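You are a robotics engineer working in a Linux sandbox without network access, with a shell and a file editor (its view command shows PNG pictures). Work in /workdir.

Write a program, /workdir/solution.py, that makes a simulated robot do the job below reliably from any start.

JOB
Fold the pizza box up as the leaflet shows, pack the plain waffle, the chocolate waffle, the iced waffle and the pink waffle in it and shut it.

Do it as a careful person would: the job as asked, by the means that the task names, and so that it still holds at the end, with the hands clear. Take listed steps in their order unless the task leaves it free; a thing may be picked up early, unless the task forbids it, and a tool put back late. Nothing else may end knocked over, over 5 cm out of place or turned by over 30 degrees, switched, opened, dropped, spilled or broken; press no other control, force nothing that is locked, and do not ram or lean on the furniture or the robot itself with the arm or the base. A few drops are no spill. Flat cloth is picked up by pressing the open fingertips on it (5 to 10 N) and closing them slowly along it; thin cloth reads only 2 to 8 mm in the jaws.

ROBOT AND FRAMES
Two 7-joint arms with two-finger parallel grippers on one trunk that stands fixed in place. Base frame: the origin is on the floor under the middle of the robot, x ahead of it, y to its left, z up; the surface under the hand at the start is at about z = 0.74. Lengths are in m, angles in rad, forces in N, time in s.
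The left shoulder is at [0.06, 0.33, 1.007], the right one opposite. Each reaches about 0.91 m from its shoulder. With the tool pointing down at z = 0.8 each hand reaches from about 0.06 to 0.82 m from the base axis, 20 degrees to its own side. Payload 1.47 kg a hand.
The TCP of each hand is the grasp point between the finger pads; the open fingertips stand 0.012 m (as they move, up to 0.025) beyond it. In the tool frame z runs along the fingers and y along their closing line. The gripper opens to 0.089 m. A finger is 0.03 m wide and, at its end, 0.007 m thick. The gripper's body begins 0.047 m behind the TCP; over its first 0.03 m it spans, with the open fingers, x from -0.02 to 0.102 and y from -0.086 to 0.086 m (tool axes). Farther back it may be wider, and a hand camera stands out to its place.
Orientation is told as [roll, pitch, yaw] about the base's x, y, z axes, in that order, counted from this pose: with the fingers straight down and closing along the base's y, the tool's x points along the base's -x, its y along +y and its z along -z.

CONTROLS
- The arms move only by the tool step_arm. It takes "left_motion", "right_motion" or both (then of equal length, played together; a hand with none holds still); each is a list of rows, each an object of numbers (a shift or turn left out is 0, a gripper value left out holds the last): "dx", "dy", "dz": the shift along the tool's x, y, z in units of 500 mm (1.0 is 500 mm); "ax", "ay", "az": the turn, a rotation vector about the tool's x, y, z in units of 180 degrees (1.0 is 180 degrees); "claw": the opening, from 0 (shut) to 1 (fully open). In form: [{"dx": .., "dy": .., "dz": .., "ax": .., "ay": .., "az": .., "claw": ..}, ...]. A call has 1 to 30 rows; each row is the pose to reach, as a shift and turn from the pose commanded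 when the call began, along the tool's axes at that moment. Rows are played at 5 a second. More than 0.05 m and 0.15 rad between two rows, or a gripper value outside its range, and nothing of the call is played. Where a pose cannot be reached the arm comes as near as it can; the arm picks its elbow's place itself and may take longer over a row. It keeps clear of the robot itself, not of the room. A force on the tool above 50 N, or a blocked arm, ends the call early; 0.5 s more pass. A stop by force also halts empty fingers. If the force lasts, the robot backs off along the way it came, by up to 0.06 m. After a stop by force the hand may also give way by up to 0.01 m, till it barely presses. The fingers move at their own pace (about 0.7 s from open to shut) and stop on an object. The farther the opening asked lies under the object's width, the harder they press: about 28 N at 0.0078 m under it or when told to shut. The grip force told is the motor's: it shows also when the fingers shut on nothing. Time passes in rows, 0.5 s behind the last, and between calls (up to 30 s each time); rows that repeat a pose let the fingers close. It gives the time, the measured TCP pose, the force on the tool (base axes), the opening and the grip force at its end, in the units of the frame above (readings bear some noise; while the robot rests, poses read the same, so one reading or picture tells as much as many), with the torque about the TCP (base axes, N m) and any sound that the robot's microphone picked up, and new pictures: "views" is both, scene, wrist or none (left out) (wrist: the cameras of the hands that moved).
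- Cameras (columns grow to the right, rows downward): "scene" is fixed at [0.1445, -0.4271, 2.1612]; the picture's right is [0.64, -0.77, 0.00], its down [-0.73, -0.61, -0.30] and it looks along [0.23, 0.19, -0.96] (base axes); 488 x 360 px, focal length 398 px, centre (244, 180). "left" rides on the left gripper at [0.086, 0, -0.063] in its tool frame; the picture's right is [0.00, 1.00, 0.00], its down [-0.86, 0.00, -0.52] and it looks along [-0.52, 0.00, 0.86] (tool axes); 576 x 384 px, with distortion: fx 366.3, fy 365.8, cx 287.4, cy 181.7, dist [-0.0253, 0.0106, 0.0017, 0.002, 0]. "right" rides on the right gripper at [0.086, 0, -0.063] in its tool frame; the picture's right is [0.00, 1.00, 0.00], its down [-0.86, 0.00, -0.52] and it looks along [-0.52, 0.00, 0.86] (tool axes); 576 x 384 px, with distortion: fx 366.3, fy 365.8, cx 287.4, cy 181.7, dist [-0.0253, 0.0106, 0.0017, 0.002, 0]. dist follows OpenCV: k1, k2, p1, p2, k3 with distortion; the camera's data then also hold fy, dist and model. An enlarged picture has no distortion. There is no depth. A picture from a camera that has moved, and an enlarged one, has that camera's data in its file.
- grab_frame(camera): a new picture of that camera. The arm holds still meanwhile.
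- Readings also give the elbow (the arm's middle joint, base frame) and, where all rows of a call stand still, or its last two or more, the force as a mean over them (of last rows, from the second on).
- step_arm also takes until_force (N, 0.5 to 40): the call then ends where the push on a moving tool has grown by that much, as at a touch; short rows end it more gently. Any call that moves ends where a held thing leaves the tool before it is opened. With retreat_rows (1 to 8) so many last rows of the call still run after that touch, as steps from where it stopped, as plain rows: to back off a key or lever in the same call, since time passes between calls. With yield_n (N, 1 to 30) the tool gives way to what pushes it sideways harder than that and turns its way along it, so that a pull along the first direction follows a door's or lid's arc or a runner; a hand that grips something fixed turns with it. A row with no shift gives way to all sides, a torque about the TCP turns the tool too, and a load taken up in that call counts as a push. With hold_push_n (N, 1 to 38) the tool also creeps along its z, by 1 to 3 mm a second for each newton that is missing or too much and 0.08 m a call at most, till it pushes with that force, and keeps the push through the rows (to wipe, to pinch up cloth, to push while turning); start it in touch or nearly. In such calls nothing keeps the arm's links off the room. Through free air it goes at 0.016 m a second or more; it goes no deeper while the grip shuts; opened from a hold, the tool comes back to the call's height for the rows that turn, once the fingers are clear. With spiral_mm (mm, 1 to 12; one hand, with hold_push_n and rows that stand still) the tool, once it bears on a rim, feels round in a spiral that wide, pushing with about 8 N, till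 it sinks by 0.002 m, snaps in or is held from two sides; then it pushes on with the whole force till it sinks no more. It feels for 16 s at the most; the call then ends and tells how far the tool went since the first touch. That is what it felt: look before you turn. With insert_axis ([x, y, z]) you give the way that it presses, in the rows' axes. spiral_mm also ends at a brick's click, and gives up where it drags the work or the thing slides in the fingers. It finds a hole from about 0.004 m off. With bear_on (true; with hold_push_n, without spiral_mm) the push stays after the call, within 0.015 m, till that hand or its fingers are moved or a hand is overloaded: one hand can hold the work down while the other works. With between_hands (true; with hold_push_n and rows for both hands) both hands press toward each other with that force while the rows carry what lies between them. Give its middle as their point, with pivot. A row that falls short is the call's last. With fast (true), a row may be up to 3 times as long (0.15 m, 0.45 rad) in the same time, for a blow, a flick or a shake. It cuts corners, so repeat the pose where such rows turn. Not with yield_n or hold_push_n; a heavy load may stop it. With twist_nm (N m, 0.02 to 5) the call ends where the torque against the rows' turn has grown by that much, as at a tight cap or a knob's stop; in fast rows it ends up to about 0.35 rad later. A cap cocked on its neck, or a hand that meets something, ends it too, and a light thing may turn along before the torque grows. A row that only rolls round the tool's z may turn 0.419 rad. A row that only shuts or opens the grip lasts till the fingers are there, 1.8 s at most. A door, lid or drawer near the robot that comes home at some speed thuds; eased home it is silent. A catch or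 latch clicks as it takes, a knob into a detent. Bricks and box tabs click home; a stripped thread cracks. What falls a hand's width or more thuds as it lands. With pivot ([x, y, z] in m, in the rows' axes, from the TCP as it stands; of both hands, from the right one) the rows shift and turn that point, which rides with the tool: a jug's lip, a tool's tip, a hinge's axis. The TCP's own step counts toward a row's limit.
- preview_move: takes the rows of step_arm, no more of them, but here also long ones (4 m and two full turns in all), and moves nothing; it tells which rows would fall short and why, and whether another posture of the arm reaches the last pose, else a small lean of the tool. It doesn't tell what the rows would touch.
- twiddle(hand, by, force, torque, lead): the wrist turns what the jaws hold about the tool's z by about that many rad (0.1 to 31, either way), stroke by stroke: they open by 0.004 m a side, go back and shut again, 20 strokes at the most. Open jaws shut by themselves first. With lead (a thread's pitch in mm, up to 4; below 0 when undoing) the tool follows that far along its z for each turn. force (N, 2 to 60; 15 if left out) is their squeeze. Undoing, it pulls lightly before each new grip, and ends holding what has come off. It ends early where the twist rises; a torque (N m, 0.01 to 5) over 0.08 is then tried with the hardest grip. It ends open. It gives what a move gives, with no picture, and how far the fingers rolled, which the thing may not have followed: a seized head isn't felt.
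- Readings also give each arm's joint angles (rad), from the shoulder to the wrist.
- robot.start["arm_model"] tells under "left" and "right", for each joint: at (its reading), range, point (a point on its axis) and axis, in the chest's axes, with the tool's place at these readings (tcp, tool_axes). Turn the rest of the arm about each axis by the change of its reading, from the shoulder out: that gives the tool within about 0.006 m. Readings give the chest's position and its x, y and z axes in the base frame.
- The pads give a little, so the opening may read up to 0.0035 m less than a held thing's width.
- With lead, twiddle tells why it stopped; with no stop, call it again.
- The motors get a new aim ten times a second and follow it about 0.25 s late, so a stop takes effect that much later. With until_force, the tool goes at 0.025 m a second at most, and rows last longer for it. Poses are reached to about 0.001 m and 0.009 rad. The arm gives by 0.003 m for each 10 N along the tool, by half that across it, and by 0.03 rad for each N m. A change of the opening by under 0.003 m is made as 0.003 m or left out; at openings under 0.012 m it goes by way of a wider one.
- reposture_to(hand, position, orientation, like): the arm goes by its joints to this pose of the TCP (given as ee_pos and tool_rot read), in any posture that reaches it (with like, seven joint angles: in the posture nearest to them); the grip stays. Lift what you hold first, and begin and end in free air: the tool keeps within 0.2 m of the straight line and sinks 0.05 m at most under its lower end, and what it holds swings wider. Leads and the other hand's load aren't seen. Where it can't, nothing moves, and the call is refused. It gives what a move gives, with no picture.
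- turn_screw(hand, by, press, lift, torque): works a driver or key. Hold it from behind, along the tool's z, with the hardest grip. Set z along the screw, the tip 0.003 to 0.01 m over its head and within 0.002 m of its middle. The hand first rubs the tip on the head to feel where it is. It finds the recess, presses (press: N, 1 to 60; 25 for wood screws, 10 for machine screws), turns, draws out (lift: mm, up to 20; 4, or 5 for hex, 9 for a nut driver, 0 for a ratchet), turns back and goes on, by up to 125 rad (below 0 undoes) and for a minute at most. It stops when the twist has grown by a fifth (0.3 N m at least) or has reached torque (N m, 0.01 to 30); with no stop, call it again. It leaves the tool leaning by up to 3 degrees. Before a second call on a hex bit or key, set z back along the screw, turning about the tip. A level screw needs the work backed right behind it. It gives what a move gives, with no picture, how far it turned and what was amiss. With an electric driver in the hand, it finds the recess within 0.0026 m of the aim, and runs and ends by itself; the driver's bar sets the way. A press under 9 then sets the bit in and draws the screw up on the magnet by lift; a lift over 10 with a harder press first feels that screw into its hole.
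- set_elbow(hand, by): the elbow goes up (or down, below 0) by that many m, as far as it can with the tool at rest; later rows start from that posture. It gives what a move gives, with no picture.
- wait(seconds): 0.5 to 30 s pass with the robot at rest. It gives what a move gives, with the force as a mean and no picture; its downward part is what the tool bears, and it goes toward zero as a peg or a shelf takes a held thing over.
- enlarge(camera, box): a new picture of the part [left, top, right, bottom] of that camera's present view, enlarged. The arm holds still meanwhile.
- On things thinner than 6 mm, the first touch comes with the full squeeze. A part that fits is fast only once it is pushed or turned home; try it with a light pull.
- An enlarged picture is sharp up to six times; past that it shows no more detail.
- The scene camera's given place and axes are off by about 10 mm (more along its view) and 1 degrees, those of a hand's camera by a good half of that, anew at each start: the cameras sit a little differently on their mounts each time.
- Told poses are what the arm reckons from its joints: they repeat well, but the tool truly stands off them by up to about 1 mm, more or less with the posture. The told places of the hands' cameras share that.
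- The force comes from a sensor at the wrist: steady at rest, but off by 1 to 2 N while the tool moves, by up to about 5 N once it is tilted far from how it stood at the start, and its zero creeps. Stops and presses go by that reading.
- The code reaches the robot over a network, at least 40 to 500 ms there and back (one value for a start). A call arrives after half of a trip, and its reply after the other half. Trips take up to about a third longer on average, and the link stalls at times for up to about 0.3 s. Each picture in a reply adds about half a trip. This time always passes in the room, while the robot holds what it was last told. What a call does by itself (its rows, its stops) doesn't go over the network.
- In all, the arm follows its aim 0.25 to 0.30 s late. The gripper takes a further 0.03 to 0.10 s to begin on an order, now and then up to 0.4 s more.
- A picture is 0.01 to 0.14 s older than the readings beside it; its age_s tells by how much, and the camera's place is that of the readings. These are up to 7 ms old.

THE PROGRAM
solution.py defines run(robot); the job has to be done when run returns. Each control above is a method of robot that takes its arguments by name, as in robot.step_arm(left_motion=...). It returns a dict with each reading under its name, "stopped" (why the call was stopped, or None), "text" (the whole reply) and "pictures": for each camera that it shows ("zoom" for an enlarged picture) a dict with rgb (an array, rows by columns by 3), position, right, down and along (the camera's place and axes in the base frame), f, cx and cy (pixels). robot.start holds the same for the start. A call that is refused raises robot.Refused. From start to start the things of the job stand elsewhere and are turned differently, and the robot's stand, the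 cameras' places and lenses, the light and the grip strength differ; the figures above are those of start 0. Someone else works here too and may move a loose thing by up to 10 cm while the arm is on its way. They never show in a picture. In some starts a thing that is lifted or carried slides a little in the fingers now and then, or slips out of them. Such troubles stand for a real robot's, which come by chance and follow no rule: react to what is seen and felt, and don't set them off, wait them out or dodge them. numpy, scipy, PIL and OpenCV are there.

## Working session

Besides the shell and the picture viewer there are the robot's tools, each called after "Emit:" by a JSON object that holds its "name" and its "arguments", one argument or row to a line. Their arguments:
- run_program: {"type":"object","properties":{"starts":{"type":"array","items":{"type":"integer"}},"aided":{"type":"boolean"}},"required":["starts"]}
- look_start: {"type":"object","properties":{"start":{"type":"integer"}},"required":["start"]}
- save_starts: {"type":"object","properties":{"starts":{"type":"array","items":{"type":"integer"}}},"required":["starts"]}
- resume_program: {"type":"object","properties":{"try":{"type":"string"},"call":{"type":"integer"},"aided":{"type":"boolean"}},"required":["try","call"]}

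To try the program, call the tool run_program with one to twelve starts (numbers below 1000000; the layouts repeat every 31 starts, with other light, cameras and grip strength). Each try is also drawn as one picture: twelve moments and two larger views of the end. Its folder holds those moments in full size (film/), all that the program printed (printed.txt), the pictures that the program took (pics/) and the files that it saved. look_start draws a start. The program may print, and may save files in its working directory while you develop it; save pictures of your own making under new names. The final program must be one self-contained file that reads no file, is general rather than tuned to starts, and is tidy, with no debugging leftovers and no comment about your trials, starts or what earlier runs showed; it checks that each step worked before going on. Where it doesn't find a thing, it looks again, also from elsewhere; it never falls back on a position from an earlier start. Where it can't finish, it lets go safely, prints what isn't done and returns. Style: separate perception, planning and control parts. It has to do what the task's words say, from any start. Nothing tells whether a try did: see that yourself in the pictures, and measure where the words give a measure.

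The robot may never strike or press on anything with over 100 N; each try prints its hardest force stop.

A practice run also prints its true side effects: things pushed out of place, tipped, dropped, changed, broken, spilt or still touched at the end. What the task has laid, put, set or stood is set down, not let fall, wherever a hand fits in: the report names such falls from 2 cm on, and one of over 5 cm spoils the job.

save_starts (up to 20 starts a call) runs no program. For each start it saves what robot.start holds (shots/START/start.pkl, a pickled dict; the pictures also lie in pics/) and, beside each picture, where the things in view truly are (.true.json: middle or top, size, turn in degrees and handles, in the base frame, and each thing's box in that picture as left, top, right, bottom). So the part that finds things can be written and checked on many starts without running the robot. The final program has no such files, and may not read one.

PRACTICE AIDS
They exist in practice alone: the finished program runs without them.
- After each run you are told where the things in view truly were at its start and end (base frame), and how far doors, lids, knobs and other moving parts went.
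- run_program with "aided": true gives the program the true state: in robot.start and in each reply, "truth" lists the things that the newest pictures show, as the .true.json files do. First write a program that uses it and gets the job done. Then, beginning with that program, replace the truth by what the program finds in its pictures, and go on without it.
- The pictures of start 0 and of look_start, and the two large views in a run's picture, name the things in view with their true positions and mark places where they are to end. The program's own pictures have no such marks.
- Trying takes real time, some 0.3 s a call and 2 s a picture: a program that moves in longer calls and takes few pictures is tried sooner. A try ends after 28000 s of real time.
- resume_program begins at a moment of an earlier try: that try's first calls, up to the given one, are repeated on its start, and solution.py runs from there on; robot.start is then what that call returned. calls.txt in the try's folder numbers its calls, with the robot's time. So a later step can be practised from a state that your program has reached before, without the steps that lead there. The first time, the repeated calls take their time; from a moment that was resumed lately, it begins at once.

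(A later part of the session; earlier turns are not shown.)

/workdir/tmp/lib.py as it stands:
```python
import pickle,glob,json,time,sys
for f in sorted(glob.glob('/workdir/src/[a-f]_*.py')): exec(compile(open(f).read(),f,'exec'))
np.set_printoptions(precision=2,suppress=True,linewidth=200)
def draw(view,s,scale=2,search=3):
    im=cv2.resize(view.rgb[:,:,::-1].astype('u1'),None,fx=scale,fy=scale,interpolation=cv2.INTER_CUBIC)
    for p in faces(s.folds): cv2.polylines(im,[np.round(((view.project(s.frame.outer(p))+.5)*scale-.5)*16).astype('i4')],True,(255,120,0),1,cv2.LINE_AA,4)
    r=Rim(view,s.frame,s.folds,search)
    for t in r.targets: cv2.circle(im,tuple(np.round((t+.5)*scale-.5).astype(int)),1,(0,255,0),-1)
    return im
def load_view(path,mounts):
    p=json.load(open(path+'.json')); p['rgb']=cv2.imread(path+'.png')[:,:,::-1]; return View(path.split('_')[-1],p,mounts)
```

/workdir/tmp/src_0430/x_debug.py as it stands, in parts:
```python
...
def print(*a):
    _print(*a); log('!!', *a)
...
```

```bash
cd /workdir; tail -42 runs/074_start0/log.txt | cut -c1-220; ls runs/074_start0 runs/074_start0/pics | tail -30
```

```text
  #246 fit right [416.6 -40.8  27.9] agr 0.69 err [-0.3  0.4 -0.1]
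  play near wing form 0 margin [24.]
    #249 [-21.  -0.   2.] [-19.  -0.   0.] [13.  1. 25.] [ 0.3 -0.4  0.1] BW=4 FL=47
    #250 [-21.  -0.   9.] [-14.  -0.   8.] [13.  1. 25.] [ 0.3 -0.4  0.1] BW=4 nW=49 FL=47
    #254 [-4.  0. 31.] [-5.  3. 27.] [ 3. -1. 27.] [ 0.3 -0.4  0.1] BW=4 nW=172 FL=47
  #259 fit right [416.  -40.8  28. ] agr 0.60 err [-0.8  0.6 -0. ]
  took near wing True | BW=4 nW=96 FL=47
== 10 call 259 t=580 BW=4 nW=96 FL=47
  slide [416.  -40.8  28. ] [385. -40.   7.] pinch
  #262 press right 0 [0.5 0.1 0.8]
  #269 fit right [383.7 -41.1   7.2] agr 0.73 err [-0.4 -1.1  0.2]
  #271 fit right [383.3 -40.4   7.2] agr 0.59 err [-0.7 -0.3  0.2]
  #273 press left 27 [ 0.1 -0.2 27.9]
  #274 fit right [383.1 -40.7   7.2] agr 0.73 err [-0.9  0.4  0.2]
  play far wing form 0 margin [24.]
    #277 [21.  0.  2.] [24.  0.  1.] [-14.   0.  28.] [ 0.9 -0.4 -0.2] BW=4 nW=96 FL=47
    #278 [21.  0.  9.] [19.  1. 10.] [-13.   0.  27.] [ 0.9 -0.4 -0.2] BW=4 fW=47 nW=96 FL=47
    #282 [ 4. -0. 31.] [-6.  2. 32.] [-2. -1. 27.] [ 0.9 -0.4 -0.2] BW=4 fW=172 nW=96 FL=47
  #287 fit right [383.7 -40.8   7. ] agr 0.48 err [-0.4 -0.7  0. ]
  took far wing True | BW=4 fW=98 nW=96 FL=47
== 11 call 287 t=648 BW=4 fW=98 nW=96 FL=47
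  #289 fit right [384.4 -41.4   7. ] agr 0.55 err [ 0.2 -1.4  0. ]
  #291 press left 18 [ 0.2  2.  20.5]
  #292 fit right [384.3 -41.7   6.9] agr 0.43 err [ 0.1 -1.7 -0.1]
  play lid form 0 margin [24.]
    #297 [-0. -0. -1.] [ -1.  -1. -10.] [ 0.  0. 23.] [ 1.7 -0.5  0.1] BW=90 LID=8 FL=37
  #303 fit right [383.9 -44.1   7.4] agr 0.61 err [-0.2 -1.   0.4]
  took lid True | BW=28
== 12 call 303 t=683 BW=28
  #305 fit right [383.5 -44.1   7.3] agr 0.68 err [-0.6 -1.   0.3]
  #307 spot plain [ 90. 196.   0.  43.] [628. 235. 160.] 8.0 err [0.9 0.3 0. ] [0.629, 0.235, 0.757] 0
  #307 spot chocolate [  9. 196.   0.  43.] [0.71, 0.2, 0.757] 0
  #307 spot iced [ 94. 190.   0.  54.] [580. 120. 153.] 8.0 err [0. 0. 0.] [0.58, 0.12, 0.757] 0
  #307 spot pink [ 92. 195.   0.  66.] [660.  86. 159.] 8.0 err [ 1.3 -0.6  0. ] [0.661, 0.085, 0.757] 0
  #309 spot chocolate [ 17. 101.  25.   0.] [0.71, 0.2, 0.757] 0
  #311 spot chocolate [  0. 189.   0.  42.] [0.71, 0.2, 0.757] 0
  #313 spot chocolate [  8. 128.  21.  21.] [0.71, 0.2, 0.757] 0
  #315 spot chocolate [ 49. 177.   0.  50.] [0.71, 0.2, 0.757] 0
  #317 spot chocolate [  4. 198.   0.  53.] [0.71, 0.2, 0.757] 0
  #319 spot chocolate [  0. 114.  66.   0.] [0.71, 0.2, 0.757] 0
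!! not done: the chocolate waffle isn't to be seen
end 713.8 BW=28 LID=2 fW=98 nW=96 FL=47
312_right.json
312_right.png
314_right.json
314_right.png
317_right.json
317_right.png
331_right.json
331_right.png
333_right.json
333_right.png
336_right.json
336_right.png
348_right.json
348_right.png
350_right.json
350_right.png
352_left.json
352_left.png
355_left.json
355_left.png
357_left.json
357_left.png
359_left.json
359_left.png
361_left.json
361_left.png
363_left.json
363_left.png
365_left.json
365_left.png
```

```bash
cd /workdir; ls runs/074_start5/pics/*.png | tail -22 | xargs -n1 basename | tr '\n' ' '; python3 - <<'E'
import cv2,numpy as np
ims=[cv2.imread(f'/workdir/runs/074_start0/pics/{n}_left.png') for n in (352,357,361,363)]
cv2.imwrite('/workdir/tmp/o.png',np.vstack([np.hstack(ims[:2]),np.hstack(ims[2:])]))
E
```

```text
220_right.png 233_right.png 235_right.png 239_right.png 251_right.png 253_right.png 256_right.png 270_right.png 272_right.png 276_right.png 290_right.png 300_right.png 303_right.png 306_right.png 320_right.png 322_right.png 325_right.png 340_right.png 342_right.png 345_right.png 359_right.png 360_scene.png 
```

View /workdir/tmp/o.png

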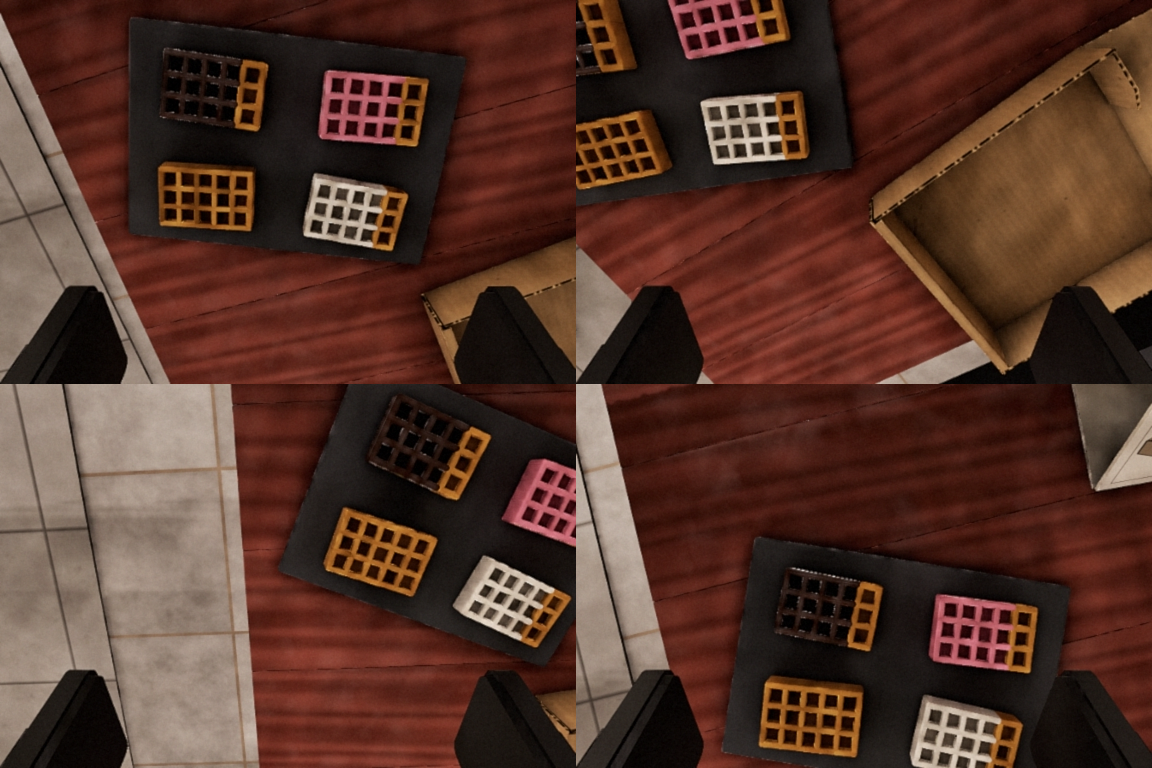

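```bash
cd /workdir; sed -n '/== 9 call/,$p' runs/074_start6/log.txt | cut -c1-200 | head -50; python3 - <<'E'
import cv2,numpy as np
ims=[cv2.imread(f'/workdir/runs/074_start5/pics/{n}_right.png') for n in (270,320)]
cv2.imwrite('/workdir/tmp/o.png',np.hstack(ims))
E
```

```text
== 9 call 232 t=589 BW=3
  slide [ 504.4 -157.1  -13.8] [ 553. -160.  -14.] pinch
  #235 press right 0 [-0.5  0.3  0.1]
  #242 fit right [ 552.4 -159.1  -13.9] agr 0.83 err [1.4 0.2 0.1]
  #244 fit right [ 552.3 -160.1  -13.9] agr 0.56 err [ 1.5 -0.8  0.1]
  #246 press left 27 [-3.4  2.5 29.9]
  #247 fit right [ 552.  -160.   -13.8] agr 0.62 err [ 1.2 -0.7  0.2]
  play near wing form 2 margin [6.4]
   #250 note: stopped in row 13 (left hand): the arm was blocked; the commanded pose is now the measured one
!! trying again: a move fell short: stopped in row 13 (left hand): the arm was blocked; the commanded pose is now the measured one
  #256 fit right [ 552.4 -159.6  -13.3] agr 0.86 err [ 0.6 -0.5 -0.3]
  #258 fit right [ 552.3 -160.3  -13.3] agr 0.59 err [ 0.6 -1.2 -0.3]
  #260 press left 27 [-5.3  3.7 32.3]
  #261 fit right [ 552.2 -159.9  -13.3] agr 0.64 err [ 1.4 -0.6 -0.3]
  play near wing form 2 margin [6.4]
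   #264 note: stopped in row 13 (left hand): the arm was blocked; the commanded pose is now the measured one
!! trying again: a move fell short: stopped in row 13 (left hand): the arm was blocked; the commanded pose is now the measured one
  #270 fit right [ 552.7 -158.9  -13. ] agr 0.86 err [0.7 0.3 0. ]
  slide [ 552.7 -158.9  -13. ] [ 505. -160.   -0.] pinch
  #273 press right 0 [-0.3 -0.1  0.1]
  #280 fit right [ 503.8 -160.3    0.2] agr 0.83 err [ 0.8 -0.3  0.2]
  #282 fit right [ 503.7 -161.3    0.2] agr 0.58 err [ 0.7 -1.3  0.2]
   #284 note: stopped in row 7 (left hand): the arm was blocked; the commanded pose is now the measured one
!! trying again: a move fell short: stopped in row 7 (left hand): the arm was blocked; the commanded pose is now the measured one
  #289 fit right [ 503.4 -161.     0.3] agr 0.83 err [ 0.4 -0.   0.3]
  #291 fit right [ 503.6 -162.     0.2] agr 0.59 err [ 0.6 -1.   0.2]
   #293 note: stopped in row 7 (left hand): the arm was blocked; the commanded pose is now the measured one
!! trying again: a move fell short: stopped in row 7 (left hand): the arm was blocked; the commanded pose is now the measured one
  #298 fit right [ 503.2 -161.2    0.3] agr 0.82 err [ 0.2 -0.2  0.3]
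  #300 fit right [ 503.2 -161.7    0.3] agr 0.60 err [ 0.2 -0.7  0.3]
   #302 note: stopped in row 7 (left hand): the arm was blocked; the commanded pose is now the measured one
!! trying again: a move fell short: stopped in row 7 (left hand): the arm was blocked; the commanded pose is now the measured one
  #307 fit right [ 503.7 -161.2    0.3] agr 0.80 err [ 0.7 -0.2  0.3]
!! not done: the near wing won't fold
end 794.2 BW=2 LID=2 FL=48
```

View /workdir/tmp/o.png

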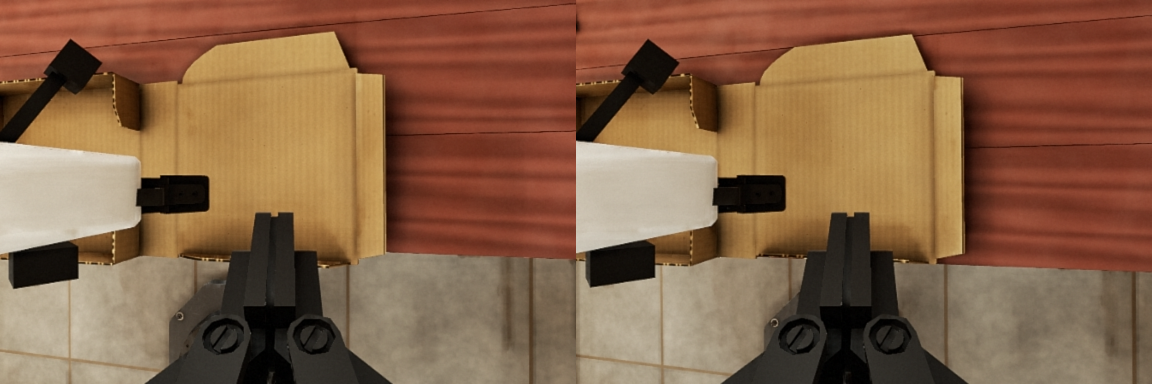

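```bash
cd /workdir; grep -n "press right\|note\|!!\|slide\|== " runs/074_start0/log.txt | cut -c1-170 | head -50; grep -h "press \(left\|right\) [1-9]" runs/074_start{21,9,6,5,27}/log.txt | cut -c1-60 | awk '{printf "%s | ", $0} NR%4==0{print ""}' | sed 's/  */ /g'
```

```text
3:== 0 call 30 t=48 
4:  slide [ 457.4 -266.5  -25. ] [ 497. -200.  -25.] press
5:  #33 press right 20 [-0.3 -0.  19.2]
6:   #37 note: stopped in row 5 (right hand): the held thing left the tool; the commanded pose is now the measured one
17:== 1 call 59 t=119 nF=-39 nB=-39
18:  slide [ 496.8 -209.5  -29.4] [ 385. -180.  -14.] pinch
19:  #62 press right 0 [-0.   0.1 -0.2]
31:== 2 call 88 t=191 fF=-40 nF=-39 fB=-40 nB=-39
33:  #92 press right 22 [-4.7 -1.1 30.7]
38:== 3 call 104 t=225 fB=-40 nB=-39
40:  #108 press right 22 [-6.2 -4.6 39.1]
45:== 4 call 120 t=256 fB=-40 nB=-39
47:   #124 note: stopped in row 8 (right hand): the force on the tool passed its limit at 50 N (the readings are from after the stop); the commanded pose is now the measu
48:!! trying again: a move fell short: stopped in row 8 (right hand): the force on the tool passed its limit at 50 N (the readings are from after the stop); the commanded
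51:   #133 note: stopped in row 8 (right hand): the force on the tool passed its limit at 62 N (the readings are from after the stop); the commanded pose is now the measu
52:!! trying again: a move fell short: stopped in row 8 (right hand): the force on the tool passed its limit at 62 N (the readings are from after the stop); the commanded
54:  slide [ 386.9 -179.5  -13.5] [ 417. -200.  -14.] pinch
55:  #141 press right 0 [0.  0.3 0.2]
58:  #152 press right 33 [-3.1 -1.1 39. ]
69:   #166 note: heard: click, click
73:== 5 call 171 t=384 fB=-40 nB=-39
74:  slide [ 417.  -198.   -13.9] [417. -40.  28.] pinch
75:  #174 press right 0 [-0.1 -0.   0.5]
83:== 6 call 194 t=435 fB=-40
90:== 7 call 207 t=462 
100:== 8 call 224 t=499 FL=36
108:== 9 call 240 t=535 BW=5
119:== 10 call 259 t=580 BW=4 nW=96 FL=47
120:  slide [416.  -40.8  28. ] [385. -40.   7.] pinch
121:  #262 press right 0 [0.5 0.1 0.8]
132:== 11 call 287 t=648 BW=4 fW=98 nW=96 FL=47
140:== 12 call 303 t=683 BW=28
152:!! not done: the chocolate waffle isn't to be seen
 #35 press left 28 [-2.4 -1.1 29.5] | #53 press left 28 [-1.5 0.1 30.1] | #72 press right 22 [ 0.8 0.1 22.3] | #88 press right 22 [-1.4 -1.2 23.4] | 
 #104 press right 33 [-0.5 -0.6 32.8] | #126 press right 33 [-1.2 -0.6 32.6] | #155 press right 33 [-1.2 -1.2 34.1] | #175 press right 33 [-0.1 0.9 31. ] | 
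 #195 press right 33 [-0.7 0.8 31.8] | #34 press left 28 [-1. 1.3 29.5] | #53 press left 28 [-2.7 2.8 30.9] | #70 press right 20 [-1.8 -0.2 20.3] | 
 #82 press left 28 [-1.1 1.4 28.8] | #100 press left 28 [-0.9 1.3 28.8] | #118 press right 22 [-0.2 -0.3 20.7] | #144 press right 22 [-0.7 -1. 21.3] | 
 #160 press right 33 [-1.1 -0.9 32.4] | #183 press left 22 [-1.1 0.9 22.5] | #196 press left 22 [-1.2 0.1 22.5] | #209 press left 25 [-1.3 0. 25.2] | 
 #226 press left 18 [-0.6 -0.3 18. ] | #242 press left 27 [-1.8 0.6 28.2] | #260 press left 27 [-0.4 -1.5 26.9] | #278 press left 18 [-1. 0.1 19. ] | 
 #34 press right 20 [-0.6 -0.7 17.7] | #46 press left 28 [ 0.8 1.2 26.7] | #64 press left 28 [-0. 0.3 27.6] | #82 press right 22 [-0.9 0.3 19.7] | 
 #108 press right 22 [-0.5 -0.2 21. ] | #124 press right 33 [ 0.5 -0.7 29.9] | #143 press right 33 [-0.2 1.1 30.9] | #166 press left 22 [ 0.8 1.1 21.9] | 
 #179 press left 22 [ 1.3 1.9 22.4] | #203 press left 25 [-1.4 0.9 26.6] | #220 press left 18 [ 0.8 -0.7 18. ] | #246 press left 27 [-3.4 2.5 29.9] | 
 #260 press left 27 [-5.3 3.7 32.3] | #35 press left 28 [-0.6 1.8 26.6] | #63 press left 28 [-0.2 -0.2 26.5] | #81 press right 22 [-0.2 -1.1 21.7] | 
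 #107 press right 22 [ 0.9 0.5 19.6] | #133 press right 33 [-0.6 -1.6 30. ] | #156 press left 22 [ 0. 1.7 21. ] | #169 press left 22 [-0.7 1.4 20.6] | 
 #182 press left 25 [-0.8 1.2 24.6] | #199 press left 18 [-1.1 1.3 16.7] | #215 press left 27 [-2.1 2.5 25.9] | #233 press left 27 [-0.7 2. 25.6] | 
 #261 press left 27 [ 0.1 0.7 24.3] | #279 press left 27 [-0.5 0.3 24.7] | #298 press left 27 [ 0.3 0.9 24.8] | #33 press right 20 [-1.7 0.4 20.1] | 
 #44 press left 28 [ 1.7 -1. 27.5] | #72 press left 28 [-0.2 -0.7 27.1] | #90 press right 22 [-1.8 -0.2 22. ] | #105 press right 22 [-1.5 -0.6 21.5] | 
```

```bash
cd /workdir; awk '$1==91||$1==92||$1==107||$1==108||$1==123||$1==124||$1==151||$1==152' runs/074_start0/joints.txt | sed 's/.*| \[/[/' | cut -c1-150; awk '$1==103||$1==104' runs/074_start21/joints.txt | sed 's/.*| \[/[/'| cut -c1-150; python3 - <<'E'
import pickle,numpy as np
s=pickle.load(open('/workdir/shots/0/start.pkl','rb')); print(np.round(s['arm_model']['right']['range'],2).tolist())
E
sed -n '/== 4 call/,$p' runs/074_start21/log.txt | cut -c1-150 | head -40
```

```text
[366, -253, 772] [1.4, -0.3, -1.4, 2.9, 0.6, 0.2, -0.4] gap 0.0 sq 22.5 F [0, 0, 0]
[366, -253, 764] [1.5, -0.3, -1.5, 2.9, 0.7, 0.2, -0.4] gap 0.0 sq 22.6 F [-5, 0, 31]
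[367, -252, 772] [1.4, -0.3, -1.4, 2.9, 0.7, 0.3, -0.4] gap 0.0 sq 22.8 F [0, 0, 0]
[367, -253, 764] [1.5, -0.3, -1.5, 2.9, 0.8, 0.3, -0.5] gap 0.0 sq 22.4 F [-7, -3, 39]
[366, -259, 772] [1.4, -0.4, -1.4, 2.9, 0.7, 0.3, -0.5] gap 0.0 sq 22.7 F [0, 0, 0]
[366, -259, 765] [1.5, -0.4, -1.5, 2.9, 0.8, 0.3, -0.6] gap 0.0 sq 22.6 F [-2, 0, 4]
[396, -280, 772] [0.8, 0.1, -0.8, 2.7, 1.2, 0.7, -0.9] gap 0.0 sq 23.6 F [0, 0, 0]
[396, -280, 764] [0.8, 0.1, -0.8, 2.7, 1.2, 0.7, -0.9] gap 0.0 sq 22.2 F [-3, 0, 39]
[505, -194, 772] [-0.7, 0.5, 0.8, 2.3, 0.5, 0.5, -0.4] gap 0.0 sq 20.1 F [0, 0, 0]
[505, -195, 764] [-0.6, 0.5, 0.8, 2.3, 0.5, 0.5, -0.4] gap 0.0 sq 19.6 F [0, -1, 33]
[[-3.05, 3.05], [-2.02, 2.06], [-3.05, 3.05], [-0.05, 3.16], [-3.05, 3.05], [-1.66, 3.11], [-3.05, 3.05]]
== 4 call 100 t=229 fB=-40 nB=-40
  #102 fit left [ 504.3 -111.6    0.6] agr 0.69 err [ 0.3  0.4 -0.4]
  #104 press right 33 [-0.5 -0.6 32.8]
  #105 fit left [ 504.4 -111.7    0.6] agr 0.73 err [ 0.4  0.2 -0.4]
  play front wall form 0 margin [32.]
    #108 [ 0. 18.  2.] [ 1. 16.  2.] [ -1. -13.  34.] [-0.4 -0.3  0.4] fB=-40 nB=-40
    #109 [ 0. 14. 13.] [ 1. 10. 12.] [ -0. -10.  33.] [-0.4 -0.3  0.4] fB=-40 nB=-40 WT=15 IW=50
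    #111 [-0.  2. -2.] [-0.  2. -1.] [-0. -2. 33.] [-0.4 -0.3  0.4] fB=-40 nB=-40 FW=27 WT=13 IW=39
    #112 [-0.  3.  2.] [0. 1. 2.] [ 0. -3. 33.] [-0.4 -0.3  0.4] fB=-40 nB=-40 WT=13 IW=41
    #113 [-0.  9. 20.] [-0.  6. 18.] [-0. -6. 33.] [-0.4 -0.3  0.4] fF=98 nF=98 fB=-40 nB=-40 WT=26 IW=45
    #114 [-0.  0. 13.] [-0. -1.  8.] [-1. -0. 33.] [-0.4 -0.3  0.4] fB=-40 nB=-40 IW=39
    #115 [-0. -6.  1.] [-1. -3.  3.] [-1.  4. 33.] [-0.4 -0.3  0.4] fB=-40 nB=-40 WT=96 IW=62
   #116 note: stopped in row 12 (right hand): the force on the tool passed its limit at 50 N (the readings are from after the stop); the commanded pos
!! trying again: a move fell short: stopped in row 12 (right hand): the force on the tool passed its limit at 50 N (the readings are from after the st
  #122 fit right [ 505.  -109.4    0.6] agr 0.64 err [ 1.  -0.4 -0.4]
  #124 fit left [ 504.8 -107.4    0.7] agr 0.48 err [ 0.8  1.6 -0.3]
  #126 press right 33 [-1.2 -0.6 32.6]
  #127 fit left [ 504.7 -106.4    0.7] agr 0.52 err [ 0.8  2.6 -0.3]
  play front wall form 0 margin [24.6]
    #130 [ 0. 18.  2.] [-0. -0.  0.] [ -2. -12.  34.] [-0.8 -1.6  0.3] fB=-40 nB=-40 WT=80 IW=99
    #131 [ 0. 14. 13.] [ 0. -0.  0.] [-1. -9. 34.] [-0.8 -1.6  0.3] fB=-40 nB=-40 WT=80 IW=99
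   #132 note: heard: click, click
    #133 [ 0.  3. -2.] [-0.  0.  0.] [-1. -1. 33.] [ 0.2 -1.7  0.3] fB=-40 nB=-40 WT=80 IW=99
    #134 [0. 3. 2.] [0. 0. 0.] [-1. -1. 33.] [ 0.2 -1.7  0.3] fB=-40 nB=-40 WT=80 IW=99
    #135 [-0.  9. 20.] [-0. -0.  0.] [-1. -5. 33.] [ 0.2 -1.7  0.3] fB=-40 nB=-40 WT=80 IW=99
!! trying again: the front wall has slipped off the finger
  #141 fit right [ 505.  -108.6    0.6] agr 0.63 err [-0.  -0.6 -0.4]
  slide [ 505.  -108.6    0.6] [ 489. -140.   -0.] pinch
  #144 press right 0 [-0.1 -0.1  0.2]
  #151 fit right [ 489.7 -139.    -0.1] agr 0.66 err [ 0.7  0.  -0.1]
  #153 fit left [ 489.5 -138.3    0.1] agr 0.47 err [0.5 0.7 0.1]
  #155 press right 33 [-1.2 -1.2 34.1]
  #156 fit left [ 489.3 -138.     0.1] agr 0.54 err [0.3 1.  0.1]
  play front wall form 0 margin [36.]
    #159 [ 0. 18.  2.] [ 0. -0.  0.] [ -0. -11.  33.] [-0.3 -1.  -0.1] fB=-40 nB=-40 WT=80 IW=99
    #160 [-0. 14. 13.] [0. 1. 0.] [-2. -9. 34.] [-0.3  0.  -0.1] fB=-40 nB=-40 WT=80 IW=99
    #162 [-0.  2. -2.] [-0.  0. -0.] [ 0. -0. 33.] [-0.3  0.  -0.1] fB=-40 nB=-40 WT=80 IW=99
    #163 [-0.  3.  2.] [ 0.  0. -0.] [-2. -1. 34.] [-0.3  0.  -0.1] fB=-40 nB=-40 WT=80 IW=99
    #164 [ 0.  9. 20.] [-0.  0.  0.] [ 1. -4. 33.] [-0.3  0.  -0.1] fB=-40 nB=-40 WT=80 IW=99
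!! trying again: the front wall has slipped off the finger
```

```bash
cd /workdir; for s in 9 0 6 5; do echo start $s; sed -n '/play front wall/,/== 5/p' runs/074_start$s/log.txt | grep -v "fit\|press" | sed 's/fB=-[0-9]* //; s/nB=-[0-9]*//' | cut -c1-150; done; cat tmp/col2.py
```

```text
start 9
  play front wall form 0 margin [29.]
    #164 [ 0. 18.  2.] [-0. 16.  1.] [ -2. -12.  33.] [-0.3 -1.5 -0.2] 
    #165 [ 0. 14. 13.] [ 0. 11. 12.] [-1. -9. 31.] [-0.3 -1.5 -0.2]  WT=20 IW=43
    #167 [ 0.  2. -2.] [-1.  3.  0.] [-2. -2. 33.] [-0.3 -1.5 -0.2]  FW=27 WT=17 IW=33
    #168 [0. 3. 2.] [0. 1. 3.] [-1. -3. 33.] [-0.3 -1.5 -0.2]  WT=17 IW=34
    #169 [ 0.  9. 20.] [ 0.  6. 17.] [-1. -6. 33.] [-0.3 -1.5 -0.2] fF=96 nF=96  WT=31 IW=36
    #170 [ 0.  0. 13.] [-4.  2. 19.] [-1. -1. 32.] [-0.3 -1.5 -0.2] fF=95 nF=95  WT=74 IW=34
    #171 [ 0. -6.  1.] [ 0. -3.  3.] [-1.  4. 32.] [-0.3 -1.5 -0.2]  WT=97 IW=62
    #172 [  0. -23.  -6.] [  1. -20.  -4.] [-1. 14. 32.] [-0.3 -0.5 -0.2]  WT=72 IW=108
   #174 note: heard: click, click
    #174 [ 0.  0. 20.] [-0. -1. 18.] [ 0.  0. 31.] [-0.3 -0.5 -0.2] 
  took front wall True | 
== 5 call 179 t=396 
start 0
  play front wall form 0 margin [24.2]
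    #156 [ 0. 18.  2.] [ 1. 16.  2.] [ -3. -13.  39.] [ 0.7 -0.8  0.1] 
    #157 [-0. 14. 13.] [ 2. 11. 12.] [ -1. -11.  38.] [ 0.7 -0.8  0.1]  WT=16 IW=48
    #159 [ 0.  2. -2.] [-0.  2. -1.] [-1. -2. 35.] [ 0.7 -0.8  0.1]  FW=27 WT=14 IW=36
    #160 [-0.  3.  2.] [2. 1. 2.] [-1. -2. 35.] [ 0.7 -0.8  0.1]  WT=14 IW=39
    #161 [-0.  9. 20.] [ 1.  7. 17.] [-1. -6. 36.] [ 0.7 -0.8  0.1] fF=100 nF=99  WT=24 IW=42
    #162 [-0.  0. 13.] [-1.  2. 16.] [-1.  1. 37.] [ 0.7 -0.8  0.1] fF=95 nF=95  WT=75 IW=38
    #163 [ 0. -6.  1.] [ 0. -3.  3.] [-2.  4. 37.] [ 0.7 -0.8  0.1]  WT=97 IW=62
    #164 [ -0. -23.  -6.] [ -0. -19.  -3.] [-1. 17. 36.] [1.4 0.4 0.1]  WT=72 IW=108
   #166 note: heard: click, click
    #166 [ 0.  0. 20.] [ 2.  0. 18.] [-2.  1. 37.] [1.4 0.4 0.1] 
  took front wall True | 
== 5 call 171 t=384 
start 6
  play front wall form 0 margin [7.]
    #128 [ 0. 18.  2.] [-0. 17.  0.] [ -2. -12.  31.] [-0.8  0.4  0. ] 
    #129 [-0. 14. 13.] [-1.  5.  2.] [-1. -9. 31.] [-0.8  0.4  0. ]  FW=4 WT=41 IW=17
    #131 [-0.  2. -2.] [-1.  2. -1.] [-0. -2. 30.] [-0.8  0.4  0. ]  FW=29 WT=34 IW=12
    #132 [-0.  3.  2.] [-0.  1.  2.] [-0. -2. 30.] [-0.8  0.4  0. ]  WT=35 IW=13
    #133 [-0.  9. 20.] [ 0.  3. 12.] [ 1. -6. 29.] [-0.8  0.4  0. ]  WT=52 IW=13
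!! trying again: the front wall has slipped off the finger
  play front wall form 0 margin [7.5]
    #147 [-0. 18.  2.] [-1.  0.  0.] [ -0. -11.  31.] [-0.6 -0.2 -0. ]  FW=50 WT=24 IW=5
    #148 [-0. 14. 13.] [-0.  0.  1.] [-0. -8. 32.] [-0.1  0.7 -0. ]  FW=50 WT=24 IW=5
    #150 [-0.  2. -2.] [0. 0. 0.] [ 0.  0. 30.] [-0.1  0.7 -0. ]  FW=50 WT=24 IW=5
    #151 [0. 3. 2.] [-0.  2.  1.] [ 0. -0. 30.] [-0.1  0.7 -0. ]  WT=36 IW=8
    #152 [-0.  9. 20.] [ 0.  4. 11.] [-0. -5. 30.] [-0.1  0.7 -0. ]  WT=52 IW=12
    #153 [-0.  0. 13.] [-0.  3. 13.] [-0.  1. 31.] [-0.1  0.7 -0. ]  IW=11
    #154 [ 0. -6.  1.] [-0. -3.  2.] [ 1.  5. 29.] [-0.1  0.7 -0. ]  WT=98 IW=58
    #155 [  0. -23.  -6.] [ -0. -12.  -2.] [ 0. 16. 30.] [-0.1  0.7 -0. ]  WT=71 IW=109
   #156 note: heard: click, click
    #157 [ 0.  0. 20.] [ 1. -1. 16.] [-0.  1. 31.] [-0.1  0.7 -0. ] 
  took front wall True | 
== 5 call 162 t=415 
start 5
  play front wall form 0 margin [13.]
    #137 [ 0. 18.  2.] [ 1. 16.  0.] [ -1. -13.  33.] [ 0.9 -1.  -0.2] 
    #138 [ 0. 14. 13.] [-0. 11. 12.] [  0. -10.  31.] [ 0.9 -1.  -0.2]  WT=15 IW=50
    #140 [-0.  2. -2.] [-1.  2. -2.] [-1. -3. 31.] [ 0.9 -1.  -0.2]  FW=27 WT=13 IW=38
    #141 [0. 3. 2.] [-0.  1.  2.] [-0. -3. 30.] [ 0.9 -1.  -0.2]  WT=13 IW=40
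    #142 [-0.  9. 20.] [-1.  7. 15.] [ 1. -6. 30.] [ 0.9 -1.  -0.2] fF=98 nF=99  WT=29 IW=45
    #143 [-0.  0. 13.] [-2. -0. 11.] [ 1.  1. 29.] [ 0.9 -1.  -0.2]  WT=82 IW=40
    #144 [ 0. -6.  1.] [-1. -3.  4.] [ 0.  4. 31.] [ 0.9 -1.  -0.2]  WT=97 IW=62
    #145 [ -0. -23.  -6.] [ -2. -18.  -0.] [ 1. 15. 29.] [ 0.9 -0.  -0.2]  WT=73 IW=108
   #146 note: heard: click, click
    #147 [ 0.  0. 20.] [-1.  0. 17.] [ 1.  0. 29.] [ 0.9 -0.  -0.2] 
  took front wall True | 
== 5 call 152 t=375 
exec(open('tmp/lib.py').read())
def sdf(P,way):
    q=(P-way.tcp)@way.axes; B=hand_parts(way.gap); d=np.maximum(B[None,:,0]-q[:,None],q[:,None]-B[None,:,1])
    return (np.linalg.norm(d.clip(0),axis=2)+d.max(2).clip(None,0)).min()
folds={}
for forms in FOLDING+[SHUTTING]:
    t=''
    for st in forms:
        cur={OTHER[st.worker]:st.grip} if st.grip else {}; best=(1e9,)
        for i,s in enumerate(st.strokes):
            for k in range(max(map(len,s.ways.values()))):
                new={**cur,**{h:w[k] for h,w in s.ways.items()}}
                if len(new)==2:
                    for sh in (.5,1):
                        a,b=[cur.get(h,new[h]).toward(new[h],sh) for h in HANDS]; best=min(best,(round(sdf(hand_points(a,14),b)),i,k))
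                cur=new
        c=''
        if st.grip:
            P=np.concatenate([rim_points(f) for f in (folds,{**folds,**st.result})]); c=round(sdf(P[P[:,2]>10],st.grip)) if (P[:,2]>10).any() else ''
        t+=f' | {best} card {c}'
    print(st.name,t); folds={**folds,**st.result}
```

```bash
cd /workdir; sed -n '/== 2 call/,$p' runs/074_start27/log.txt | cut -c1-260 | head -30; awk '$1>=92&&$1<=94' runs/074_start27/joints.txt | cut -c1-250; cat tmp/plan2.py; grep -i -B1 -A3 "meet" runs/074_start27/calls.txt | head -10 | cut -c1-300
```

```text
== 2 call 86 t=194 fF=-40 nF=-39 fB=-40 nB=-39
  #88 fit left [ 399.9 -280.8   27.6] agr 0.71 err [ 0.   0.2 -0.4]
  #90 press right 22 [-1.8 -0.2 22. ]
  #91 fit left [ 400.  -280.8   27.6] agr 0.74 err [ 0.1  0.2 -0.4]
  play near front ear form 0 margin [37.]
   #92 note: left hand out of reach, approached as far as the arm can: row 4 (row 4: the arm would meet the other arm; short by 0.04 m and 0.105 rad)
   #93 note: left hand out of reach, approached as far as the arm can: row 2 (row 2: the arm would meet the other arm; short by 0.034 m and 0.087 rad)
!! trying again: a move fell short: out of reach
   #97 jump
  #100 fit right [ 399.8 -280.6   27.7] agr 0.64 err [-0.   0.4 -0.3]
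   #102 jump
  #103 fit left [ 399.9 -281.1   27.6] agr 0.70 err [-0.1 -0.1 -0.4]
  #105 press right 22 [-1.5 -0.6 21.5]
  #106 fit left [ 399.9 -281.1   27.7] agr 0.76 err [-0.1 -0.  -0.3]
  play near front ear form 0 margin [37.]
   #107 note: left hand out of reach, approached as far as the arm can: row 4 (row 4: the arm would meet the other arm; short by 0.039 m and 0.105 rad)
   #108 note: left hand out of reach, approached as far as the arm can: row 2 (row 2: the arm would meet the other arm; short by 0.043 m and 0.105 rad)
!! trying again: a move fell short: out of reach
   #109 note: left hand out of reach, approached as far as the arm can: row 2 (row 2: the arm would meet the other arm; short by 0.012 m and 0.0 rad)
  #114 fit right [ 400.2 -280.9   27.7] agr 0.64 err [ 0.2 -0.  -0.3]
  slide [ 400.2 -280.9   27.7] [ 385. -320.   28.] pinch
  #117 press right 0 [-0.6 -0.3 -0.1]
  #124 fit right [ 384.3 -320.2   27.7] agr 0.69 err [-0.7  0.2 -0.3]
   #125 note: left hand out of reach, approached as far as the arm can: row 21 (row 21: the arm would meet the other arm; short by 0.025 m and 0.035 rad)
   #126 note: left hand out of reach, approached as far as the arm can: row 2 (row 2: the arm would meet the other arm; short by 0.024 m and 0.035 rad)
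!! trying again: a move fell short: out of reach
  #131 fit right [ 384.5 -320.2   27.7] agr 0.63 err [-0.6  0.  -0.3]
   #132 note: left hand out of reach, approached as far as the arm can: row 21 (row 21: the arm would meet the other arm; short by 0.028 m and 0.035 rad)
   #133 note: left hand out of reach, approached as far as the arm can: row 2 (row 2: the arm would meet the other arm; short by 0.028 m and 0.035 rad)
!! trying again: a move fell short: out of reach
92 step_arm 205 | [281, -257, 953] [1.5, 0.5, -0.2, 1.4, -0.3, 1.2, 1.9] gap 0.0 sq 20.5 F [0, 0, -1] | [435, -348, 765] [-0.8, 0.4, 0.5, 2.3, 0.2, 0.9, -0.9] gap 0.0 sq 20.9 F [-1, -1, 22]
93 step_arm 206 | [281, -258, 952] [1.5, 0.5, -0.2, 1.4, -0.3, 1.2, 1.9] gap 0.0 sq 20.7 F [0, 0, -1] | [435, -348, 765] [-0.8, 0.4, 0.5, 2.3, 0.2, 0.9, -0.9] gap 0.0 sq 20.4 F [-1, -1, 22]
94 step_arm 209 | [280, -257, 1034] [1.5, 0.5, -0.2, 1.2, -0.3, 1.4, 1.9] gap 30.0 sq 0.0 F [0, 0, -1] | [435, -348, 765] [-0.8, 0.4, 0.5, 2.3, 0.2, 0.9, -0.9] gap 0.0 sq 20.3 F [-1, -1, 22]
exec(open('tmp/lib.py').read())
L=pickle.load(open('tmp/layouts.pkl','rb')); g=TABLE_GRID
def board_of(T):
    if 'waffle board' in T: b=T['waffle board']; return Frame(b['centre'][0]*1000,b['centre'][1]*1000,b['yaw'])
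    c=np.mean([T[n+' waffle']['centre'] for n in WAFFLES],0); return Frame(c[0]*1000,c[1]*1000,T['plain waffle']['yaw']-3)
def room(i):
    l=L[i]; r=Room.__new__(Room); r.place_board(board_of(l['T']))
    lab,n=ndimage.label(l['things']&(r.from_board>24)); X=g.points()[...,0]
    k=max(range(1,n+1),key=lambda k:(lab==k).sum()*(X[lab==k].mean()>l['edge'][0]+350))
    r.from_stand=Room._distance(np.maximum.accumulate(lab==k,axis=0)); r.right_end=l['end'] if i not in (2,8,12,10,7,6,9) else min(l['end'],-700)
    P=g.points(); r.within_table=-Room._distance((P[...,0]>np.mean(l['edge'])-2)&(P[...,0]<np.mean(l['edge'])+700)&(P[...,1]>r.right_end)&(P[...,1]<300)); return r
for i in map(int,sys.argv[1:]):
    t0=time.time(); r=room(i); A=Arranger(r,[*FOLDING,PACKING,SHUTTING]); t=f'{time.time()-t0:.0f}s'; f=Frame(*L[i]['box'])
    for s in range(14):
        w=A.drag(s,f,A.folds[s],False)
        if w:
            f=w[1][-1]; t+=f' ->({f.x:.0f},{f.y:.0f},{f.turn:.0f})'
        st=A.form(s,f); k=[x is st for x in A.stages[s]].index(True); m=A.margins(st,A.folds[s],Stands([f]))[0]; t+=f' {min(m,99):.0f}'+"'"*k
        if s==12: fp=f
    W={n:Waffle(Frame(w['centre'][0]*1000,w['centre'][1]*1000,w['yaw']),8) for n in WAFFLES for w in [L[i]['T'][n+' waffle']]}
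    t0=time.time(); P=Packer(r,fp,W); pl=[P.plan(WAFFLES,k) for k in (0,90)]; t+=f' | {[round(float(p[0]),1) for p in pl]} {time.time()-t0:.0f}s'
    if min(p[0] for p in pl)>=20:
        for n in WAFFLES:
            try: c=P.relay(n); t+=f' {c.lean}{"L" if c.endwise else "W"}'
            except Trouble as e: t+=f' {e}'
    print(i,t,flush=True)
```

```bash
cd /workdir; sed -n '/== 0 call/,/== 1 call/p' runs/074_start9/log.txt | cut -c1-160; for s in 21 0 6 5 27; do sed -n '/== 0 call/,/== 1 call/p' runs/074_start$s/log.txt | grep -A2 "play"| cut -c1-160; done;  sed -n '/== 9 call/,/== 10 call/p' runs/074_start9/log.txt | cut -c1-160
```

```text
== 0 call 30 t=47 
  #32 fit right [ 610.  -248.3    5. ] agr 0.84 err [ 0.   0.7 -0. ]
  #34 press left 28 [-1.   1.3 29.5]
  #35 fit right [ 609.7 -248.3    5. ] agr 0.75 err [-0.1  1.7 -0. ]
  play near side form 0 margin [25.2]
    #38 [-20.   0.   2.] [-19.  -0.   2.] [11.  1. 26.] [ 0.1 -1.7  0. ] 
    #39 [-19.  -0.   9.] [0. 0. 0.] [ 6.  3. 28.] [-1.9 -1.6  0. ] 
    #43 [-6.  0. 25.] [-1.  0.  3.] [ 1.  2. 31.] [-1.9 -1.6  0. ] 
   #48 jump
  #49 fit right [ 609.  -248.8    5. ] agr 0.59 err [0.1 1.2 0. ]
  took near side False | 
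  #51 fit right [ 608.7 -248.7    5. ] agr 0.84 err [-0.2  1.4  0. ]
  #53 press left 28 [-2.7  2.8 30.9]
  #54 fit right [ 609.1 -249.     5. ] agr 0.75 err [0.1 1.  0. ]
  play near side form 0 margin [25.2]
    #57 [-20.   0.   2.] [-19.   1.   1.] [10. -0. 25.] [-0.1 -1.  -0. ] 
    #58 [-19.  -0.   9.] [-0.  0. -0.] [ 8.  2. 27.] [-0.2 -2.  -0. ] 
    #62 [-6. -0. 25.] [-2.  0.  6.] [ 1.  1. 30.] [-0.2 -2.  -0. ] 
  #67 fit right [ 609.2 -249.3    5.3] agr 0.56 err [0.4 1.7 0.3]
  took near side False | 
  slide [ 609.2 -249.3    5.3] [ 553.  -240.     5.3] press
  #70 press right 20 [-1.8 -0.2 20.3]
   #74 note: stopped in row 6 (right hand): the held thing left the tool; the commanded pose is now the measured one
  #78 fit right [ 557.7 -239.6    3.3] agr 0.88 err [-0.2  1.4  0.3]
  #80 fit right [ 557.9 -240.1    3.3] agr 0.82 err [-0.   0.9  0.3]
  #82 press left 28 [-1.1  1.4 28.8]
  #83 fit right [ 557.9 -239.7    3.3] agr 0.73 err [0.  1.3 0.3]
  play near side form 0 margin [30.]
    #86 [-20.   0.   2.] [-19.  -0.   1.] [11.  2. 26.] [ 1.  -1.3 -0.3] 
    #87 [-19.   0.   9.] [-12.  -0.   6.] [11.  2. 26.] [ 1.  -1.3 -0.3] nS=50
    #91 [-6. -0. 25.] [-9. -0. 26.] [ 4.  1. 28.] [ 1.  -1.3  0.7] nS=162 nF=-79 nB=-79
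  #96 fit right [ 559.4 -240.     3.6] agr 0.77 err [ 0.4  1.  -0.4]
  took near side True | nF=-39 nB=-39
== 1 call 96 t=206 nF=-39 nB=-39
  play near side form 0 margin [39.2]
    #39 [-20.  -0.   2.] [-20.   0.   0.] [12. -3. 28.] [-1.  -0.1 -0. ] 
    #40 [-19.   0.   9.] [-14.  -1.   8.] [10. -1. 29.] [-0.  -0.1 -0. ] nS=49
  play near side form 0 margin [21.9]
    #49 [-20.   0.   2.] [-18.  -0.  -0.] [12.  1. 28.] [ 1.1  0.  -0.3] 
    #50 [-19.  -0.   9.] [-17.  -2.   8.] [13.  1. 28.] [ 1.1  0.  -0.3] nS=44
  play near side form 0 margin [24.9]
    #50 [-20.  -0.   2.] [-19.  -0.  -0.] [13. -0. 24.] [ 0.3 -0.2 -0.2] 
    #51 [-19.  -0.   9.] [-14.  -2.   6.] [11.  1. 24.] [ 0.3 -0.2  0.8] nS=46
  play near side form 0 margin [30.]
    #39 [-20.  -0.   2.] [-19.  -1.   1.] [11.  2. 26.] [ 1.1 -0.3  0.1] 
    #40 [-19.   0.   9.] [-14.  -1.   8.] [11.  2. 26.] [ 1.1 -0.3  0.1] nS=48
  play near side form 0 margin [1.8]
    #48 [-20.  -0.   2.] [-17.  -1.  -0.] [15. -1. 28.] [ 0.1 -0.3 -0.2] 
    #49 [-19.  -0.   9.] [-13.  -0.   5.] [13. -0. 28.] [ 0.1 -0.3 -0.2] nS=45
== 9 call 238 t=520 BW=5
  #240 fit right [520.5 -18.5   0.3] agr 0.57 err [0.5 0.5 0.3]
  #242 press left 27 [-1.8  0.6 28.2]
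  #243 fit right [520.3 -18.5   0.4] agr 0.60 err [0.3 0.5 0.4]
  play near wing form 0 margin [29.]
    #246 [-21.  -0.   2.] [-22.   1.   1.] [10. -0. 26.] [-0.3 -0.5 -0.4] BW=4 FL=47
    #247 [-21.   0.   9.] [-14.  -1.   9.] [10. -0. 26.] [-0.3 -0.5 -0.4] BW=4 nW=57 FL=47
    #251 [-4. -0. 31.] [-5. -1. 25.] [ 1.  0. 28.] [-0.3 -0.5 -0.4] BW=4 nW=172 FL=47
  #256 fit right [520.3 -18.6   0.3] agr 0.52 err [0.3 0.4 0.3]
  took near wing True | BW=4 nW=96 FL=47
== 10 call 256 t=562 BW=4 nW=96 FL=47
```

```bash
cd /workdir; ls -t tmp/*.py | head -30 | tr '\n' ' '; echo; grep -l "find_waffle" tmp/*.py; cat tmp/k3.py | head -40; for d in runs/*; do echo -n "$(basename $d):$(ls $d/pics/*_left.png 2>/dev/null | wc -l) "; done
```

```text
tmp/k3.py tmp/bias.py tmp/e2.py tmp/res2.py tmp/res.py tmp/t_pad.py tmp/e1.py tmp/t_block.py tmp/r2.py tmp/k2.py tmp/plan2.py tmp/ed.py tmp/w4.py tmp/lib.py tmp/t1.py tmp/col2.py tmp/r1.py tmp/w3.py tmp/w2.py tmp/w1.py tmp/v1.py tmp/plan1.py tmp/lay.py tmp/f2.py tmp/f1.py tmp/col.py tmp/o2.py tmp/hand.py tmp/line.py tmp/fitc.py 
exec(open('tmp/lib.py').read())
import re
S=pickle.load(open('shots/0/start.pkl','rb')); c=Chain(S,'right'); print(c.lowest,c.highest)
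for run in ('074_start0',):
    L=open(f'runs/{run}/log.txt').read(); J={int(l.split()[0]):l for l in open(f'runs/{run}/joints.txt')}
    for n in [int(x) for x in re.findall(r'#(\d+) press right [1-9]',L)]+[124,133]:
        for k in (n-1,n):
            a=re.findall(r'\[([^\]]*)\]',J[k].split('|')[2]); q=np.array(eval(a[1]),float); t,ax,Jm=c.forward(q)
            print(k,a[0],'|',a[1],'|',a[2],'span',round(wrist_span('right',t*1000,ax[:,2])),'give z',round(1000*(Jm@(c.JOINT_GIVE*Jm[2]))[2],2))
004_start9:0 005_start21:0 006_start21:0 007_start21:0 008_start21:0 009_start21:0 010_start21:0 011_start21:0 012_start21:0 013_start21:0 014_start21:0 015_start21:0 016_start21:0 017_start21:0 018_start21:0 019_start21:0 020_start21:0 021_start21:0 022_start21:0 023_start21:0 024_start21:0 025_start21:0 026_start21:0 027_start21:0 028_start21:0 029_start21:0 030_start21:0 031_start21:0 032_start10:0 032_start12:0 032_start20:0 032_start30:0 033_start21:0 034_start21:0 035_start21:0 036_start21:0 037_start21:0 038_start21:0 039_start21:0 040_start21:0 041_start21:0 042_start21:0 043_start21:0 044_start21:0 045_start21:0 046_start21:0 047_start21:0 048_start21:0 049_start21:0 050_start21:0 051_start21:0 052_start21:0 053_start21:0 054_start21:0 055_start21:0 056_start21:0 057_start21:0 058_start21:0 059_start21:0 060_start21:0 061_start21:0 062_start34:0 062_start37:0 062_start40:0 063_start21:20 063_start9:16 064_start9:0 065_start9:0 066_start9:0 067_start0:7 067_start21:16 067_start6:7 067_start9:7 068_start0:16 068_start21:16 068_start6:16 068_start9:24 069_start21:1 070_start6:1 071_start6:1 072_start6:1 073_start21:1 074_start0:25 074_start21:23 074_start27:11 074_start5:16 074_start6:18 074_start9:53 
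```

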